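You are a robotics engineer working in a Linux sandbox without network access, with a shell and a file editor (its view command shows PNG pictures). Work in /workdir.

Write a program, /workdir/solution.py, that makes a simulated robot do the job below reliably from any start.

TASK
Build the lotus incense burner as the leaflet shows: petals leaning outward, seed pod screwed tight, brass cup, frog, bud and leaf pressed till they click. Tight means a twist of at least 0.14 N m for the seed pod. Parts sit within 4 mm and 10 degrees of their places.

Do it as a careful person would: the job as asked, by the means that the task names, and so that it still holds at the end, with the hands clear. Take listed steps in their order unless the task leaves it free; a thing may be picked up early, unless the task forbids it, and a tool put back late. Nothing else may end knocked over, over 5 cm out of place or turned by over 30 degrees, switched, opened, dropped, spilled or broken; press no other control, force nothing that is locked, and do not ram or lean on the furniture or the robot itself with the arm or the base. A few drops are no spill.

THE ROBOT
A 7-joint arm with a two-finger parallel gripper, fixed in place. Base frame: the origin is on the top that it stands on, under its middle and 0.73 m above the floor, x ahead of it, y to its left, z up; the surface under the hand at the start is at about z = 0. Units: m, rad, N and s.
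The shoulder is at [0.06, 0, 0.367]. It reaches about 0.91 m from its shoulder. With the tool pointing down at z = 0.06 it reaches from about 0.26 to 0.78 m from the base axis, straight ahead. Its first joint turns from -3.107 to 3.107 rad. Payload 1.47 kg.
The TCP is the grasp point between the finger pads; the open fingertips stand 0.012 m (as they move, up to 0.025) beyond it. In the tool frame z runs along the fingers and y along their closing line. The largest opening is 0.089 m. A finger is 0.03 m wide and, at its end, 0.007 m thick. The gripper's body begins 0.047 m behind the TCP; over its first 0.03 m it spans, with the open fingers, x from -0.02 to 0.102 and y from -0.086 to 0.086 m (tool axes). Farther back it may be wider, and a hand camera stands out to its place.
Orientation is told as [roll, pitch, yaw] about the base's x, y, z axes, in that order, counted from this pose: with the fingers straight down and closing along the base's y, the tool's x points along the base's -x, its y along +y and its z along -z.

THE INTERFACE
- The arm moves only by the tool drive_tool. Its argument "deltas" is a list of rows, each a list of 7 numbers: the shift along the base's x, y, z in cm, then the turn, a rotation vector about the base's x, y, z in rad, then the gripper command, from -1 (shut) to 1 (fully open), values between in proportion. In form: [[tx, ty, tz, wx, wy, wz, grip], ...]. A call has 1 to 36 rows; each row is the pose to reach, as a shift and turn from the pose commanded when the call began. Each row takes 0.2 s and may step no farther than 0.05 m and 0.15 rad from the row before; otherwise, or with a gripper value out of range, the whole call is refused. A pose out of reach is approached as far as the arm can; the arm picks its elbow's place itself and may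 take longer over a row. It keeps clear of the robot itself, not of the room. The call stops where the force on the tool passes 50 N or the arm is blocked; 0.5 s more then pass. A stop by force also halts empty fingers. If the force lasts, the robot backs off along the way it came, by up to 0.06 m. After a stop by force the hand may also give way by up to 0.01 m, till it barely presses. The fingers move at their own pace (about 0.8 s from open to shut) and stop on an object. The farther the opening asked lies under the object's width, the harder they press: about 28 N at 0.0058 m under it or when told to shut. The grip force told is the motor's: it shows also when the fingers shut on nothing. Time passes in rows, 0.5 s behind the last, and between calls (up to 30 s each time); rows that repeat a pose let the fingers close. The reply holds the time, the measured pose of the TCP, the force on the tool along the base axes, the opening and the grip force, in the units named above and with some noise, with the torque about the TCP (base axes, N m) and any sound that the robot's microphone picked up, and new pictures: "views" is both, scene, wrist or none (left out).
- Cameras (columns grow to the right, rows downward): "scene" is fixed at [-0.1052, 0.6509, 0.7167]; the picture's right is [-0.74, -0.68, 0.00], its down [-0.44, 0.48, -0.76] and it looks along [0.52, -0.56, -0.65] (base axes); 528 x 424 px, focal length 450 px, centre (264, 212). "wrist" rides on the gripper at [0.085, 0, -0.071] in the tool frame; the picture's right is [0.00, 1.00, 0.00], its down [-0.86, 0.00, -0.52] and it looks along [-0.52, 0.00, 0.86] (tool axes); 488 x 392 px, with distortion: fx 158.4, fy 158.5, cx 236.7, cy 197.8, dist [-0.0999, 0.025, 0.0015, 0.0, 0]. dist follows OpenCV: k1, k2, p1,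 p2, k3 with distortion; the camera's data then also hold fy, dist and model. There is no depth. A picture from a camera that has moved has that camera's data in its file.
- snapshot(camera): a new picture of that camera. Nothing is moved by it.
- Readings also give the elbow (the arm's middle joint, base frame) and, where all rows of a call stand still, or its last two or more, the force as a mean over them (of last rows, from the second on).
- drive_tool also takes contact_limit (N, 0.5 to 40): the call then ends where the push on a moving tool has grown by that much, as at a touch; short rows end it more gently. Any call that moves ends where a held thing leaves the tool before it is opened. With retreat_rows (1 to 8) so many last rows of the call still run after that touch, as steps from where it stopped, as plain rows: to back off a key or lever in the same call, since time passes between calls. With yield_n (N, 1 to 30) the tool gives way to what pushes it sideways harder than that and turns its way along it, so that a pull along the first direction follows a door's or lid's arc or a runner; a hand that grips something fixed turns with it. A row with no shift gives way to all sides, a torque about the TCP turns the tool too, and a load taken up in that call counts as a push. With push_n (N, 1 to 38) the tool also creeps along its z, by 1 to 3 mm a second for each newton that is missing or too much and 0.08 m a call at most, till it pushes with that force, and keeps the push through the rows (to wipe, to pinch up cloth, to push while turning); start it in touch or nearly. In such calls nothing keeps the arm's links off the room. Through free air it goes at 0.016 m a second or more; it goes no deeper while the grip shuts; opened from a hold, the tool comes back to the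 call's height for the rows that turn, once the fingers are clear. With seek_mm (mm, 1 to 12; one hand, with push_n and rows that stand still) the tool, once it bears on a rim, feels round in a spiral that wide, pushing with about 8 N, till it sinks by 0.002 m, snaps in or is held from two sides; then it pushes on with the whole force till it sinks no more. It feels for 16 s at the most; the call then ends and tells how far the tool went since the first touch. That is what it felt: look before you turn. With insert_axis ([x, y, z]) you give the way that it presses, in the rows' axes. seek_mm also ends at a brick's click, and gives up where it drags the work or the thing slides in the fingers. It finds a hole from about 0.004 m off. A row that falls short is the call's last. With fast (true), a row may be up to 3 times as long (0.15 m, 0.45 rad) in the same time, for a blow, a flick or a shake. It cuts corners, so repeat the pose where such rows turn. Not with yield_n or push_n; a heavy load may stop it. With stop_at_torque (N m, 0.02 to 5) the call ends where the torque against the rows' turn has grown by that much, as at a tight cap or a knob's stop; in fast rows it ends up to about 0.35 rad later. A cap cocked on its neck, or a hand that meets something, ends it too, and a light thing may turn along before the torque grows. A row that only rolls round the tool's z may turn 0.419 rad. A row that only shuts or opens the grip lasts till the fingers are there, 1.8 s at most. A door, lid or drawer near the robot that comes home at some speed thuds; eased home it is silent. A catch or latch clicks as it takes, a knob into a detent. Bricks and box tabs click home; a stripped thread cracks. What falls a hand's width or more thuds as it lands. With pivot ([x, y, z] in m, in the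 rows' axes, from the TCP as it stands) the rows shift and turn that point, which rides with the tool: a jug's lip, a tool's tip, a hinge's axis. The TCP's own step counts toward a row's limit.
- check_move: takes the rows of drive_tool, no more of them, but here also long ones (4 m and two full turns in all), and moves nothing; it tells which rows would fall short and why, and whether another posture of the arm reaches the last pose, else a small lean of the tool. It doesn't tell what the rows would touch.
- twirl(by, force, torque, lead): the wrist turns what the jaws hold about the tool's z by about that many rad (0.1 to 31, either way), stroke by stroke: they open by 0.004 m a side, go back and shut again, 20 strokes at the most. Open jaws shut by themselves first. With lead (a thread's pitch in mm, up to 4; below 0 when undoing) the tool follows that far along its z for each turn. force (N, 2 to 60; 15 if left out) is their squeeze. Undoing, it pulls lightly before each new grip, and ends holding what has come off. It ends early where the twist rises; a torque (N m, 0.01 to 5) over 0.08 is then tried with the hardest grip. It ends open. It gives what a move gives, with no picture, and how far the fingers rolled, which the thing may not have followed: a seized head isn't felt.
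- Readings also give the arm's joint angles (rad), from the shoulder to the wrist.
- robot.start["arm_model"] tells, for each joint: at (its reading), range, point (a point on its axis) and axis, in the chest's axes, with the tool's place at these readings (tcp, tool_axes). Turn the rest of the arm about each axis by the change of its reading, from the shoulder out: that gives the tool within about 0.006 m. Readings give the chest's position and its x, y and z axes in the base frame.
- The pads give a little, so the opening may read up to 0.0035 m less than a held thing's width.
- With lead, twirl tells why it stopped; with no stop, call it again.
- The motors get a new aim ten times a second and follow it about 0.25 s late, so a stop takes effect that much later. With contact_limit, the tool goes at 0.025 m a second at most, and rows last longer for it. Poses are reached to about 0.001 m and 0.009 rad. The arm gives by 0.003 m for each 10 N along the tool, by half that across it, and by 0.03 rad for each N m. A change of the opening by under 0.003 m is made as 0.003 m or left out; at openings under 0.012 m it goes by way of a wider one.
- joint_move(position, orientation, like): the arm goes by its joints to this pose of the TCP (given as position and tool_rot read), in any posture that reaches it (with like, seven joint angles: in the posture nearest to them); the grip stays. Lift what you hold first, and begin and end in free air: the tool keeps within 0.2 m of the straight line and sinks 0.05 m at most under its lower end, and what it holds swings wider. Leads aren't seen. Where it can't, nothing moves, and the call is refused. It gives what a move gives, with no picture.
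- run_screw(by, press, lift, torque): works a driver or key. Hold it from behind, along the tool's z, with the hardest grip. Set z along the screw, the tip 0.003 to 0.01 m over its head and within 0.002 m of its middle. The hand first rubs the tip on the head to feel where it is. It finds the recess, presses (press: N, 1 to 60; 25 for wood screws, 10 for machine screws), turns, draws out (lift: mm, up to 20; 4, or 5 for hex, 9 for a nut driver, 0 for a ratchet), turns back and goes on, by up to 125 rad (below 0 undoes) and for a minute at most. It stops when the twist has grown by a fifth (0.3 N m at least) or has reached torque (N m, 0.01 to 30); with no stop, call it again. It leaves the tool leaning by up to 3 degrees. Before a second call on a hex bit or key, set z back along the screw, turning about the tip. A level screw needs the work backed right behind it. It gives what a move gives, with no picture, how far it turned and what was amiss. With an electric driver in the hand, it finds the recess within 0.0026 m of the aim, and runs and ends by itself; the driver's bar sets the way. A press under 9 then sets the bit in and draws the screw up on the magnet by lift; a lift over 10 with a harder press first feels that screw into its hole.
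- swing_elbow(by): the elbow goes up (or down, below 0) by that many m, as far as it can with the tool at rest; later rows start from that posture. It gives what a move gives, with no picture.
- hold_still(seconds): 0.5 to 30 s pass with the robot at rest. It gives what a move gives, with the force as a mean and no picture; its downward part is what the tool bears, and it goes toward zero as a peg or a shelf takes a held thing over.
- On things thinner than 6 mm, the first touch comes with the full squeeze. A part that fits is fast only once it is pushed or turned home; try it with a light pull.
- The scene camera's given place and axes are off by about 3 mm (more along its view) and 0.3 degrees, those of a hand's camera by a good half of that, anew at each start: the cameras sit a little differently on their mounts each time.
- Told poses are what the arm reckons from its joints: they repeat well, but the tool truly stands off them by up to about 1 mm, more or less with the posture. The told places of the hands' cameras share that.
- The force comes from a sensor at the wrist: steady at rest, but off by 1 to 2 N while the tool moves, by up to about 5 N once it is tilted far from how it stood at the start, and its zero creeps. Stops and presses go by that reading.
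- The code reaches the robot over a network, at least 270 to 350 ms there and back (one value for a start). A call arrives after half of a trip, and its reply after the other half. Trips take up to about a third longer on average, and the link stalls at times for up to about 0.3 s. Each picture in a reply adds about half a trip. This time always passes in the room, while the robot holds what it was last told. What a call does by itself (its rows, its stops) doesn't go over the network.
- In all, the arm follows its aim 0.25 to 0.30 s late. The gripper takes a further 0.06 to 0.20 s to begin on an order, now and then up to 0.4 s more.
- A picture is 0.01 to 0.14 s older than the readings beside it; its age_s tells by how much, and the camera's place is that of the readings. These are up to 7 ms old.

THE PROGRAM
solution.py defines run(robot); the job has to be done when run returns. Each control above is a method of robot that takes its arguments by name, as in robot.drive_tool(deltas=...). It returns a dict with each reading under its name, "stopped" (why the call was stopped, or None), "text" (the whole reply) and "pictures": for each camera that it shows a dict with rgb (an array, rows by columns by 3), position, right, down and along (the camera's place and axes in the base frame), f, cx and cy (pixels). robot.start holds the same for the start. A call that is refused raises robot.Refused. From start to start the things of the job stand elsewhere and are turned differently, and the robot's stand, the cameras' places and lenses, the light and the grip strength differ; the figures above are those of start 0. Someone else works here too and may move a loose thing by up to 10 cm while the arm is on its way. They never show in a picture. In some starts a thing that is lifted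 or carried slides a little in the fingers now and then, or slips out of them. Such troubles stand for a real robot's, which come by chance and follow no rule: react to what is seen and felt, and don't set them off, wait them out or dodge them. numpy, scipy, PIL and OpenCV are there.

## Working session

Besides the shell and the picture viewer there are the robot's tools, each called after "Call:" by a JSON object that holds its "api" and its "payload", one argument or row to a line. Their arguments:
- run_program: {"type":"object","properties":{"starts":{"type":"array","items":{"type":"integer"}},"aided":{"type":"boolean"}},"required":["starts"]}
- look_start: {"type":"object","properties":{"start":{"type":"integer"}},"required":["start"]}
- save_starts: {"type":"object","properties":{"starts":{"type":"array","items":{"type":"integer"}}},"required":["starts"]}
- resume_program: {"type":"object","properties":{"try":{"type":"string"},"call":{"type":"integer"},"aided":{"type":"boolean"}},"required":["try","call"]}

Start 0 reads:
t: 0.0
position: [0.4961, 0.1879, 0.249]
tool_rot: [0.0, 0.0, -0.002]
contact_force: [0.0, 0.0, 0.0]
torque: [0.0, 0.0, 0.0]
grip_width: 0.0889
grasp_force: 0.2
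joint angles: [-0.052, 0.122, 0.471, 2.145, -0.072, 0.888, -2.679]
elbow: [0.1439, 0.0192, 0.652]
chest position: [-0.0001, 0.0, 0.3672]
chest axes: [[1.0, 0.0, 0.0], [0.0, 1.0, 0.0], [0.0, 0.0, 1.0]]
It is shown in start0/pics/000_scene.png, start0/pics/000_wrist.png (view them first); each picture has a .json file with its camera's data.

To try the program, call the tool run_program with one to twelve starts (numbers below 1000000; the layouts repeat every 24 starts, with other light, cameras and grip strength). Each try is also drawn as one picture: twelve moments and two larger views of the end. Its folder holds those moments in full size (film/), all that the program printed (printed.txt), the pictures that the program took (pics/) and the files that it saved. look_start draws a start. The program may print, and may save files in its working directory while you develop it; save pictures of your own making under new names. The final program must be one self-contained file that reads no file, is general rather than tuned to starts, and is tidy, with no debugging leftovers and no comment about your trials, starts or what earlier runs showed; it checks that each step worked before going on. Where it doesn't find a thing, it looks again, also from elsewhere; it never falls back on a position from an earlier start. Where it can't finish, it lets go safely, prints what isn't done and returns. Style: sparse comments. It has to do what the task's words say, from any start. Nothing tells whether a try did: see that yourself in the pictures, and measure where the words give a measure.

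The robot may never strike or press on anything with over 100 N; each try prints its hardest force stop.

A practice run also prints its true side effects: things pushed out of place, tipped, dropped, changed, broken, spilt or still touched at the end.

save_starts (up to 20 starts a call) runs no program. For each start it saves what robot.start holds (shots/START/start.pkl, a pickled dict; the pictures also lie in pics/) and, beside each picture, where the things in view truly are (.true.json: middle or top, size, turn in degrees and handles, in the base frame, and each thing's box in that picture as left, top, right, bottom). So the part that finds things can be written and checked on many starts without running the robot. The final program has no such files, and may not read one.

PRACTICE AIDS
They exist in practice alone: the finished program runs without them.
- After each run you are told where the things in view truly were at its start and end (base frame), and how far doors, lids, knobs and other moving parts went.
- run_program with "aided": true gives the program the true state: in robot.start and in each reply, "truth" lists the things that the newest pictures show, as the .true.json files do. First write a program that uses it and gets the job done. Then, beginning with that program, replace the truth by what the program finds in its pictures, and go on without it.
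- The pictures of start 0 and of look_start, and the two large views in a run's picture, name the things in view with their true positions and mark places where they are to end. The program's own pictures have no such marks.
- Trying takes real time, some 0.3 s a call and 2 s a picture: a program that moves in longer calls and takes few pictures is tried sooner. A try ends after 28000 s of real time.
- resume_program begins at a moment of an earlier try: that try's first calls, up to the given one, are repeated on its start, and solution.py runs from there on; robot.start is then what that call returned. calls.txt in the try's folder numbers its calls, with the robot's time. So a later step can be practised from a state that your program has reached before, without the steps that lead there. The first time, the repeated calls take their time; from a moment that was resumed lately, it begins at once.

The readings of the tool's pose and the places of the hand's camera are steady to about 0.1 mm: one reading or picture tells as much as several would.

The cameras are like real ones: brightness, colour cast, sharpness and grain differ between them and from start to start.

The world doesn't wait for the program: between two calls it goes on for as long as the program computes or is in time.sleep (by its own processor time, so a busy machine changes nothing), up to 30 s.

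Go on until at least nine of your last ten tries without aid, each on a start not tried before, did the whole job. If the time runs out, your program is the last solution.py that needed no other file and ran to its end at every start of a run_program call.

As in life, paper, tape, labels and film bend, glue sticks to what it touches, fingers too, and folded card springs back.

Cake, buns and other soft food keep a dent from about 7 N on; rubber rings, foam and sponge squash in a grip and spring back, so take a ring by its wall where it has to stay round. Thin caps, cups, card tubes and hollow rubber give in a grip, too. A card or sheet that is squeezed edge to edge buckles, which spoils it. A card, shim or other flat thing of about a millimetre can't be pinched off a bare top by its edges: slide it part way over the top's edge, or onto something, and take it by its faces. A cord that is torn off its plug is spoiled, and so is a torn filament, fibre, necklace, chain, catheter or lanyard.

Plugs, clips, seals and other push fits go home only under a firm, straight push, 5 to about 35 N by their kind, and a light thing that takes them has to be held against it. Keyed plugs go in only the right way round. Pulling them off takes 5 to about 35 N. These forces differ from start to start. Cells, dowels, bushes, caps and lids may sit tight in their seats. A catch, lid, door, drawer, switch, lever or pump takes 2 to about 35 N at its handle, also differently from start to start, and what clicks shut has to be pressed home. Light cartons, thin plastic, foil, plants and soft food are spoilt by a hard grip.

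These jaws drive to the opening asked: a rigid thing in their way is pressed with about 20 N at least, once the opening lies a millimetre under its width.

```bash
cd /workdir; ls -laR . | head -50; cat start0/pics/*.json; nproc; free -g; python3 -c "import cv2, scipy, numpy; print(cv2.__version__, scipy.__version__, numpy.__version__)"; python3 --version
```

```text
.:
total 16
drwxr-xr-x  4 agent agent 4096 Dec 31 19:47 .
drwxr-xr-x 22 root  root  4096 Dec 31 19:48 ..
drwxr-xr-x  2 agent agent 4096 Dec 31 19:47 pics
drwxr-xr-x  3 agent agent 4096 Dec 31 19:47 start0

./pics:
total 8
drwxr-xr-x 2 agent agent 4096 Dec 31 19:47 .
drwxr-xr-x 4 agent agent 4096 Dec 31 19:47 ..

./start0:
total 12
drwxr-xr-x 3 agent agent 4096 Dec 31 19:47 .
drwxr-xr-x 4 agent agent 4096 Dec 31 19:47 ..
drwxr-xr-x 2 agent agent 4096 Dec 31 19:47 pics

./start0/pics:
total 708
drwxr-xr-x 2 agent agent   4096 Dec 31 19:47 .
drwxr-xr-x 3 agent agent   4096 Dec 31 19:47 ..
-rw-r--r-- 1 agent agent    199 Jan  1  1970 000_scene.json
-rw-r--r-- 1 agent agent 390833 Jan  1  1970 000_scene.png
-rw-r--r-- 1 agent agent    271 Jan  1  1970 000_wrist.json
-rw-r--r-- 1 agent agent 312940 Jan  1  1970 000_wrist.png
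{"position": [-0.1052, 0.6509, 0.7167], "right": [-0.7358, -0.6772, 0.0], "down": [-0.4388, 0.4768, -0.7617], "along": [0.5158, -0.5604, -0.648], "f": 450.1, "cx": 264.0, "cy": 212.0, "age_s": 0.051}{"position": [0.4112, 0.1878, 0.3193], "right": [0.0023, 1.0, -0.0001], "down": [0.8555, -0.0019, 0.5178], "along": [0.5178, -0.0012, -0.8555], "f": 158.4, "cx": 236.7, "cy": 197.8, "fy": 158.5, "dist": [-0.0999, 0.025, 0.0015, 0.0, 0], "model": "radial", "age_s": 0.043}2
               total        used        free      shared  buff/cache   available
Mem:               3           0           3           0           0           3
Swap:              0           0           0
4.12.0 1.16.1 2.3.5
Python 3.13.15
```

View /workdir/start0/pics/000_scene.png

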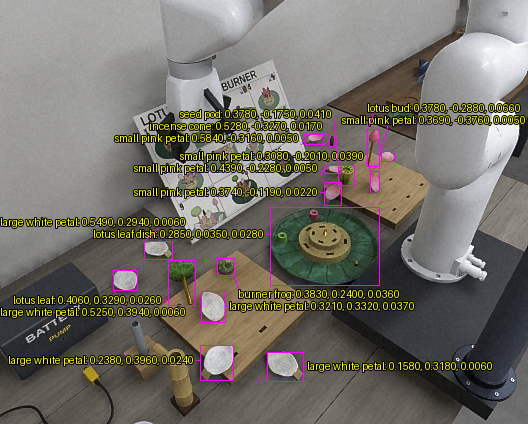

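View /workdir/start0/pics/000_wrist.png

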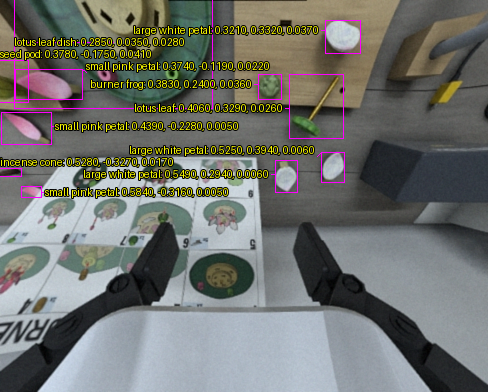

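Call:
{"api": "save_starts", "payload": {
  "starts": [0,1,2,3,4,5,6,7,8,9,10,11]
}}

```text
shots/0: start.pkl, pics/000_scene.true.json, pics/000_wrist.true.json
shots/1: start.pkl, pics/000_scene.true.json, pics/000_wrist.true.json
shots/2: start.pkl, pics/000_scene.true.json, pics/000_wrist.true.json
shots/3: start.pkl, pics/000_scene.true.json, pics/000_wrist.true.json
shots/4: start.pkl, pics/000_scene.true.json, pics/000_wrist.true.json
shots/5: start.pkl, pics/000_scene.true.json, pics/000_wrist.true.json
shots/6: start.pkl, pics/000_scene.true.json, pics/000_wrist.true.json
shots/7: start.pkl, pics/000_scene.true.json, pics/000_wrist.true.json
shots/8: start.pkl, pics/000_scene.true.json, pics/000_wrist.true.json
shots/9: start.pkl, pics/000_scene.true.json, pics/000_wrist.true.json
shots/10: start.pkl, pics/000_scene.true.json, pics/000_wrist.true.json
shots/11: start.pkl, pics/000_scene.true.json, pics/000_wrist.true.json
```

Call:
{"api": "look_start", "payload": {
  "start": 1
}}

```text
t: 0.0
position: [0.5251, -0.0981, 0.2575]
tool_rot: [0.0, -0.002, 0.002]
contact_force: [0.0, 0.0, 0.0]
torque: [0.0, 0.0, 0.0]
grip_width: 0.0889
grasp_force: 0.1
joint angles: [1.117, 0.853, -1.592, 2.063, 0.911, 1.271, 2.29]
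elbow: [0.2041, 0.1751, 0.5601]
chest position: [-0.0001, -0.0001, 0.3671]
chest axes: [[1.0, -0.0002, 0.0], [0.0002, 1.0, 0.0], [0.0, 0.0, 1.0]]
pictures: runs/002_start1/pics/000_scene.png, runs/002_start1/pics/000_wrist.png
```

```bash
cd /workdir; cat shots/0/pics/000_scene.true.json; echo; cat shots/0/pics/000_wrist.true.json; echo; python3 -c "
import pickle
d=pickle.load(open('shots/0/start.pkl','rb'))
for k,v in d.items():
    if k=='pictures':
        for c,p in v.items():
            print(c,{a:(b if a!='rgb' else b.shape) for a,b in p.items()})
    else: print(k,v)
"; ls -R shots/0 runs
```

```text
{"time_s": 0.0, "things": [{"name": "lotus leaf dish", "centre": [0.285, 0.035, 0.028], "size": [0.24, 0.24, 0.055], "yaw": -92.0, "tilt": 0, "foot_top_z": [0.0, 0.055], "box": [270, 207, 379, 285]}, {"name": "small pink petal", "centre": [0.374, -0.119, 0.022], "size": [0.024, 0.034, 0.064], "yaw": -92.0, "tilt": 35, "foot_top_z": [-0.011, 0.055], "box": [324, 182, 341, 205]}, {"name": "small pink petal", "centre": [0.584, -0.316, 0.005], "size": [0.024, 0.034, 0.064], "yaw": -101.0, "tilt": 69, "foot_top_z": [-0.018, 0.028], "box": [305, 134, 323, 144]}, {"name": "small pink petal", "centre": [0.369, -0.376, 0.005], "size": [0.024, 0.034, 0.064], "yaw": 119.0, "tilt": 69, "foot_top_z": [-0.018, 0.028], "box": [381, 151, 394, 161]}, {"name": "small pink petal", "centre": [0.308, -0.201, 0.039], "size": [0.024, 0.034, 0.064], "yaw": 0.0, "tilt": 2, "foot_top_z": [0.007, 0.071], "box": [370, 171, 379, 193]}, {"name": "small pink petal", "centre": [0.439, -0.228, 0.005], "size": [0.024, 0.034, 0.064], "yaw": -142.0, "tilt": 69, "foot_top_z": [-0.018, 0.028], "box": [324, 165, 340, 173]}, {"name": "large white petal", "centre": [0.238, 0.396, 0.024], "size": [0.041,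 0.046, 0.06], "yaw": -74.0, "tilt": 46, "foot_top_z": [-0.015, 0.064], "box": [200, 345, 233, 380]}, {"name": "large white petal", "centre": [0.158, 0.318, 0.006], "size": [0.041, 0.046, 0.06], "yaw": 6.0, "tilt": 52, "foot_top_z": [-0.029, 0.041], "box": [267, 352, 303, 381]}, {"name": "large white petal", "centre": [0.549, 0.294, 0.006], "size": [0.041, 0.046, 0.06], "yaw": 15.0, "tilt": 52, "foot_top_z": [-0.029, 0.041], "box": [144, 241, 172, 259]}, {"name": "large white petal", "centre": [0.321, 0.332, 0.037], "size": [0.041, 0.046, 0.06], "yaw": 0.0, "tilt": 2, "foot_top_z": [0.006, 0.067], "box": [201, 291, 225, 322]}, {"name": "large white petal", "centre": [0.525, 0.394, 0.006], "size": [0.041, 0.046, 0.06], "yaw": 175.0, "tilt": 52, "foot_top_z": [-0.029, 0.041], "box": [113, 270, 137, 290]}, {"name": "incense cone", "centre": [0.528, -0.327, 0.017], "size": [0.013, 0.013, 0.034], "yaw": -54.0, "tilt": 0, "foot_top_z": [0.0, 0.034], "box": [329, 135, 334, 146]}, {"name": "seed pod", "centre": [0.378, -0.175, 0.041], "size": [0.037, 0.037, 0.042], "yaw": 90.0, "tilt": 0, "foot_top_z": [0.02, 0.062], "box": [338, 165, 354, 185]}, {"name": "lotus bud", "centre": [0.378, -0.288, 0.066], "size": [0.026, 0.026, 0.123], "yaw": -90.0, "tilt": 3, "foot_top_z": [0.003, 0.128], "box": [367, 129, 379, 166]}, {"name": "lotus leaf", "centre": [0.406, 0.329, 0.026], "size": [0.054, 0.054, 0.091], "yaw": 152.0, "tilt": 88, "foot_top_z": [-0.003, 0.054], "box": [168, 260, 195, 305]}, {"name": "burner frog", "centre": [0.383, 0.24, 0.036], "size": [0.034, 0.034, 0.033], "yaw": -90.0, "tilt": 0, "foot_top_z": [0.02, 0.053], "box": [217, 258, 234, 275]}]}
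{"time_s": 0.0, "things": [{"name": "lotus leaf dish", "centre": [0.285, 0.035, 0.028], "size": [0.24, 0.24, 0.055], "yaw": -92.0, "tilt": 0, "foot_top_z": [0.0, 0.055], "box": [14, -21, 212, 108]}, {"name": "small pink petal", "centre": [0.374, -0.119, 0.022], "size": [0.024, 0.034, 0.064], "yaw": -92.0, "tilt": 35, "foot_top_z": [-0.011, 0.055], "box": [15, 69, 82, 99]}, {"name": "small pink petal", "centre": [0.584, -0.316, 0.005], "size": [0.024, 0.034, 0.064], "yaw": -101.0, "tilt": 69, "foot_top_z": [-0.018, 0.028], "box": [21, 186, 41, 197]}, {"name": "small pink petal", "centre": [0.369, -0.376, 0.005], "size": [0.024, 0.034, 0.064], "yaw": 119.0, "tilt": 69, "foot_top_z": [-0.018, 0.028]}, {"name": "small pink petal", "centre": [0.308, -0.201, 0.039], "size": [0.024, 0.034, 0.064], "yaw": 0.0, "tilt": 2, "foot_top_z": [0.007, 0.071]}, {"name": "small pink petal", "centre": [0.439, -0.228, 0.005], "size": [0.024, 0.034, 0.064], "yaw": -142.0, "tilt": 69, "foot_top_z": [-0.018, 0.028], "box": [1, 112, 51, 144]}, {"name": "large white petal", "centre": [0.238, 0.396, 0.024], "size": [0.041, 0.046, 0.06], "yaw": -74.0, "tilt": 46, "foot_top_z": [-0.015, 0.064]}, {"name": "large white petal", "centre": [0.158, 0.318, 0.006], "size": [0.041, 0.046, 0.06], "yaw": 6.0, "tilt": 52, "foot_top_z": [-0.029, 0.041]}, {"name": "large white petal", "centre": [0.549, 0.294, 0.006], "size": [0.041, 0.046, 0.06], "yaw": 15.0, "tilt": 52, "foot_top_z": [-0.029, 0.041], "box": [275, 160, 297, 192]}, {"name": "large white petal", "centre": [0.321, 0.332, 0.037], "size": [0.041, 0.046, 0.06], "yaw": 0.0, "tilt": 2, "foot_top_z": [0.006, 0.067], "box": [325, 20, 360, 53]}, {"name": "large white petal", "centre": [0.525, 0.394, 0.006], "size": [0.041, 0.046, 0.06], "yaw": 175.0, "tilt":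 52, "foot_top_z": [-0.029, 0.041], "box": [321, 152, 344, 182]}, {"name": "incense cone", "centre": [0.528, -0.327, 0.017], "size": [0.013, 0.013, 0.034], "yaw": -54.0, "tilt": 0, "foot_top_z": [0.0, 0.034], "box": [-8, 168, 21, 176]}, {"name": "seed pod", "centre": [0.378, -0.175, 0.041], "size": [0.037, 0.037, 0.042], "yaw": 90.0, "tilt": 0, "foot_top_z": [0.02, 0.062], "box": [-33, 60, 28, 102]}, {"name": "lotus bud", "centre": [0.378, -0.288, 0.066], "size": [0.026, 0.026, 0.123], "yaw": -90.0, "tilt": 3, "foot_top_z": [0.003, 0.128]}, {"name": "lotus leaf", "centre": [0.406, 0.329, 0.026], "size": [0.054, 0.054, 0.091], "yaw": 152.0, "tilt": 88, "foot_top_z": [-0.003, 0.054], "box": [289, 74, 343, 138]}, {"name": "burner frog", "centre": [0.383, 0.24, 0.036], "size": [0.034, 0.034, 0.033], "yaw": -90.0, "tilt": 0, "foot_top_z": [0.02, 0.053], "box": [258, 74, 281, 99]}]}
stopped None
text t: 0.0
position: [0.4961, 0.1879, 0.249]
tool_rot: [0.0, 0.0, -0.002]
contact_force: [0.0, 0.0, 0.0]
torque: [0.0, 0.0, 0.0]
grip_width: 0.0889
grasp_force: 0.2
joint angles: [-0.052, 0.122, 0.471, 2.145, -0.072, 0.888, -2.679]
elbow: [0.1439, 0.0192, 0.652]
chest position: [-0.0001, 0.0, 0.3672]
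chest axes: [[1.0, 0.0, 0.0], [0.0, 1.0, 0.0], [0.0, 0.0, 1.0]]
t 0.0
position [0.4961, 0.1879, 0.249]
tool_rot [0.0, 0.0, -0.002]
contact_force [0.0, 0.0, 0.0]
torque [0.0, 0.0, 0.0]
grip_width 0.0889
grasp_force 0.2
joint angles [-0.052, 0.122, 0.471, 2.145, -0.072, 0.888, -2.679]
elbow [0.1439, 0.0192, 0.652]
chest position [-0.0001, 0.0, 0.3672]
chest axes [[1.0, 0.0, 0.0], [0.0, 1.0, 0.0], [0.0, 0.0, 1.0]]
scene {'position': array([-0.1052,  0.6509,  0.7167]), 'right': array([-0.7358, -0.6772,  0.    ]), 'down': array([-0.4388,  0.4768, -0.7617]), 'along': array([ 0.5158, -0.5604, -0.648 ]), 'f': 450.1, 'cx': 264.0, 'cy': 212.0, 'age_s': 0.051, 'rgb': (424, 528, 3)}
wrist {'position': array([0.4112, 0.1878, 0.3193]), 'right': array([ 2.3e-03,  1.0e+00, -1.0e-04]), 'down': array([ 0.8555, -0.0019,  0.5178]), 'along': array([ 0.5178, -0.0012, -0.8555]), 'f': 158.4, 'cx': 236.7, 'cy': 197.8, 'fy': 158.5, 'dist': array([-0.0999,  0.025 ,  0.0015,  0.    ,  0.    ]), 'model': 'radial', 'age_s': 0.043, 'rgb': (392, 488, 3)}
arm_model {'at': [-0.05253, 0.12305, 0.47072, 2.14518, -0.07156, 0.8875, -2.67978], 'range': [[-3.05433, 3.05433], [-2.02458, 2.05949], [-3.05433, 3.05433], [-0.05236, 3.15905], [-3.05433, 3.05433], [-1.65806, 3.10669], [-3.05433, 3.05433]], 'point': [[0.06, 0.0, 0.0], [0.06, 0.0, 0.0], [0.0959, -0.0019, 0.2908], [0.1435, 0.0194, 0.2851], [0.4277, 0.1542, 0.1289], [0.4277, 0.1542, 0.1289], [0.4958, 0.188, 0.0319]], 'axis': [[0.0, 0.0, 1.0], [0.0525, 0.9986, 0.0], [0.1226, -0.0064, 0.9924], [-0.4026, 0.9137, 0.0557], [0.695, 0.3447, -0.631], [-0.4442, 0.8959, 0.0002], [0.0003, 0.0003, -1.0]], 'slides': [False, False, False, False, False, False, False], 'tcp': [0.4959, 0.188, -0.1178], 'tool_axes': [[-1.0, 0.0016, -0.0002], [0.0016, 1.0, 0.0003], [0.0003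, 0.0003, -1.0]]}
runs:
002_start1

runs/002_start1:
pics

runs/002_start1/pics:
000_scene.json
000_scene.png
000_wrist.json
000_wrist.png

shots/0:
pics
start.pkl

shots/0/pics:
000_scene.json
000_scene.png
000_scene.true.json
000_wrist.json
000_wrist.png
000_wrist.true.json
```

Call:
{"api": "save_starts", "payload": {
  "starts": [12,13,14,15,16,17,18,19,20,21,22,23]
}}

```text
shots/12: start.pkl, pics/000_scene.true.json, pics/000_wrist.true.json
shots/13: start.pkl, pics/000_scene.true.json, pics/000_wrist.true.json
shots/14: start.pkl, pics/000_scene.true.json, pics/000_wrist.true.json
shots/15: start.pkl, pics/000_scene.true.json, pics/000_wrist.true.json
shots/16: start.pkl, pics/000_scene.true.json, pics/000_wrist.true.json
shots/17: start.pkl, pics/000_scene.true.json, pics/000_wrist.true.json
shots/18: start.pkl, pics/000_scene.true.json, pics/000_wrist.true.json
shots/19: start.pkl, pics/000_scene.true.json, pics/000_wrist.true.json
shots/20: start.pkl, pics/000_scene.true.json, pics/000_wrist.true.json
shots/21: start.pkl, pics/000_scene.true.json, pics/000_wrist.true.json
shots/22: start.pkl, pics/000_scene.true.json, pics/000_wrist.true.json
shots/23: start.pkl, pics/000_scene.true.json, pics/000_wrist.true.json
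```

```bash
cd /workdir; mkdir -p view; python3 -c "
import pickle, cv2, numpy as np
ims=[]
for s in range(24):
    d=pickle.load(open(f'shots/{s}/start.pkl','rb'))
    im=d['pictures']['scene']['rgb'][:,:,::-1].copy()
    cv2.putText(im,str(s),(5,20),0,0.7,(0,0,255),2)
    ims.append(cv2.resize(im,(528,424)))
    print(s,d['position'],d['tool_rot'],d['pictures']['scene']['position'],d['pictures']['scene']['f'],d['pictures']['scene']['rgb'].shape,d['pictures']['wrist']['f'],d['pictures']['wrist']['rgb'].shape)
for k in range(4):
    cv2.imwrite(f'view/sc{k}.png',np.vstack([np.hstack(ims[k*6+r*3:k*6+r*3+3]) for r in range(2)]))
d=pickle.load(open(f'shots/0/start.pkl','rb'))
cv2.imwrite('view/s0.png',cv2.resize(d['pictures']['scene']['rgb'][:,:,::-1],None,fx=3,fy=3,interpolation=cv2.INTER_CUBIC))
cv2.imwrite('view/w0.png',cv2.resize(d['pictures']['wrist']['rgb'][:,:,::-1],None,fx=3,fy=3,interpolation=cv2.INTER_CUBIC))
"
```

```text
0 [0.4961, 0.1879, 0.249] [0.0, 0.0, -0.002] [-0.1052  0.6509  0.7167] 450.1 (424, 528, 3) 158.4 (392, 488, 3)
1 [0.5251, -0.0981, 0.2575] [0.0, -0.002, 0.002] [0.6018 0.6126 0.6821] 410.0 (424, 528, 3) 158.4 (392, 488, 3)
2 [0.3267, -0.1746, 0.3127] [0.0, 0.002, 0.0] [0.428  0.4454 0.808 ] 377.6 (424, 528, 3) 158.4 (392, 488, 3)
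3 [0.3975, 0.1513, 0.3371] [0.002, 0.004, -0.004] [-0.0714  0.735   0.8381] 426.7 (424, 528, 3) 158.4 (392, 488, 3)
4 [0.2071, 0.4558, 0.3207] [0.0, 0.0, 0.002] [-0.3018  1.2598  0.8279] 582.5 (424, 528, 3) 158.4 (392, 488, 3)
5 [0.4868, 0.2193, 0.2512] [0.0, 0.0, -0.002] [ 0.0401 -0.6421  0.7071] 506.9 (424, 528, 3) 158.4 (392, 488, 3)
6 [0.4618, -0.0244, 0.2606] [0.0, 0.0, 0.0] [0.2268 0.4928 0.9062] 421.9 (424, 528, 3) 158.4 (392, 488, 3)
7 [0.2918, 0.4352, 0.2559] [0.0, 0.002, 0.002] [ 0.0445 -0.4585  0.8975] 419.5 (424, 528, 3) 158.4 (392, 488, 3)
8 [0.5094, 0.0158, 0.3129] [0.0, -0.002, 0.0] [0.0255 0.7074 0.8464] 375.0 (424, 528, 3) 158.4 (392, 488, 3)
9 [0.4613, 0.0401, 0.304] [0.0, 0.0, 0.0] [-0.0701 -0.7343  0.655 ] 443.9 (424, 528, 3) 158.4 (392, 488, 3)
10 [0.4629, -0.0078, 0.2638] [0.0, 0.0, 0.002] [-0.0608  0.8122  0.7304] 421.0 (424, 528, 3) 158.4 (392, 488, 3)
11 [0.4779, -0.0896, 0.2486] [0.005, 0.0, -0.002] [-0.1814  0.7944  1.1922] 582.5 (424, 528, 3) 158.4 (392, 488, 3)
12 [0.1942, 0.3762, 0.3452] [0.0, 0.0, 0.0] [-0.1953  0.7172  0.8126] 419.0 (424, 528, 3) 158.4 (392, 488, 3)
13 [0.4541, 0.0896, 0.2741] [0.0, 0.0, 0.0] [0.0472 0.798  0.7337] 398.6 (424, 528, 3) 158.4 (392, 488, 3)
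14 [0.3931, 0.3603, 0.3383] [-0.002, 0.002, 0.0] [-0.0838  0.6405  0.8751] 377.4 (424, 528, 3) 158.4 (392, 488, 3)
15 [0.4187, 0.1447, 0.2677] [0.0, 0.0, 0.0] [-0.1809  0.7735  0.6452] 438.5 (424, 528, 3) 158.4 (392, 488, 3)
16 [0.2266, 0.3997, 0.2616] [0.0, 0.0, 0.0] [-0.0967  0.9832  0.3926] 513.2 (424, 528, 3) 158.4 (392, 488, 3)
17 [0.407, 0.3133, 0.2756] [0.0, 0.0, 0.002] [-0.0318 -0.605   0.8246] 444.0 (424, 528, 3) 158.4 (392, 488, 3)
18 [0.3662, 0.1339, 0.317] [0.0, 0.0, 0.002] [-0.0645  0.6678  0.9797] 430.8 (424, 528, 3) 158.4 (392, 488, 3)
19 [0.4423, 0.1358, 0.311] [0.0, 0.0, 0.0] [ 0.0375 -0.6297  0.6552] 442.7 (424, 528, 3) 158.4 (392, 488, 3)
20 [0.4596, -0.0539, 0.3214] [0.002, 0.0, 0.0] [0.4182 0.6351 0.7333] 437.7 (424, 528, 3) 158.4 (392, 488, 3)
21 [0.5262, 0.0908, 0.2625] [0.0, 0.0, 0.0] [-0.2825  1.1271  0.8242] 582.5 (424, 528, 3) 158.4 (392, 488, 3)
22 [0.3915, -0.0106, 0.3479] [0.0, 0.0, 0.0] [0.5458 0.6514 0.7063] 418.4 (424, 528, 3) 158.4 (392, 488, 3)
23 [0.053, -0.4259, 0.2505] [0.0, 0.0, -0.002] [0.868  0.2312 0.6686] 455.5 (424, 528, 3) 158.4 (392, 488, 3)
```

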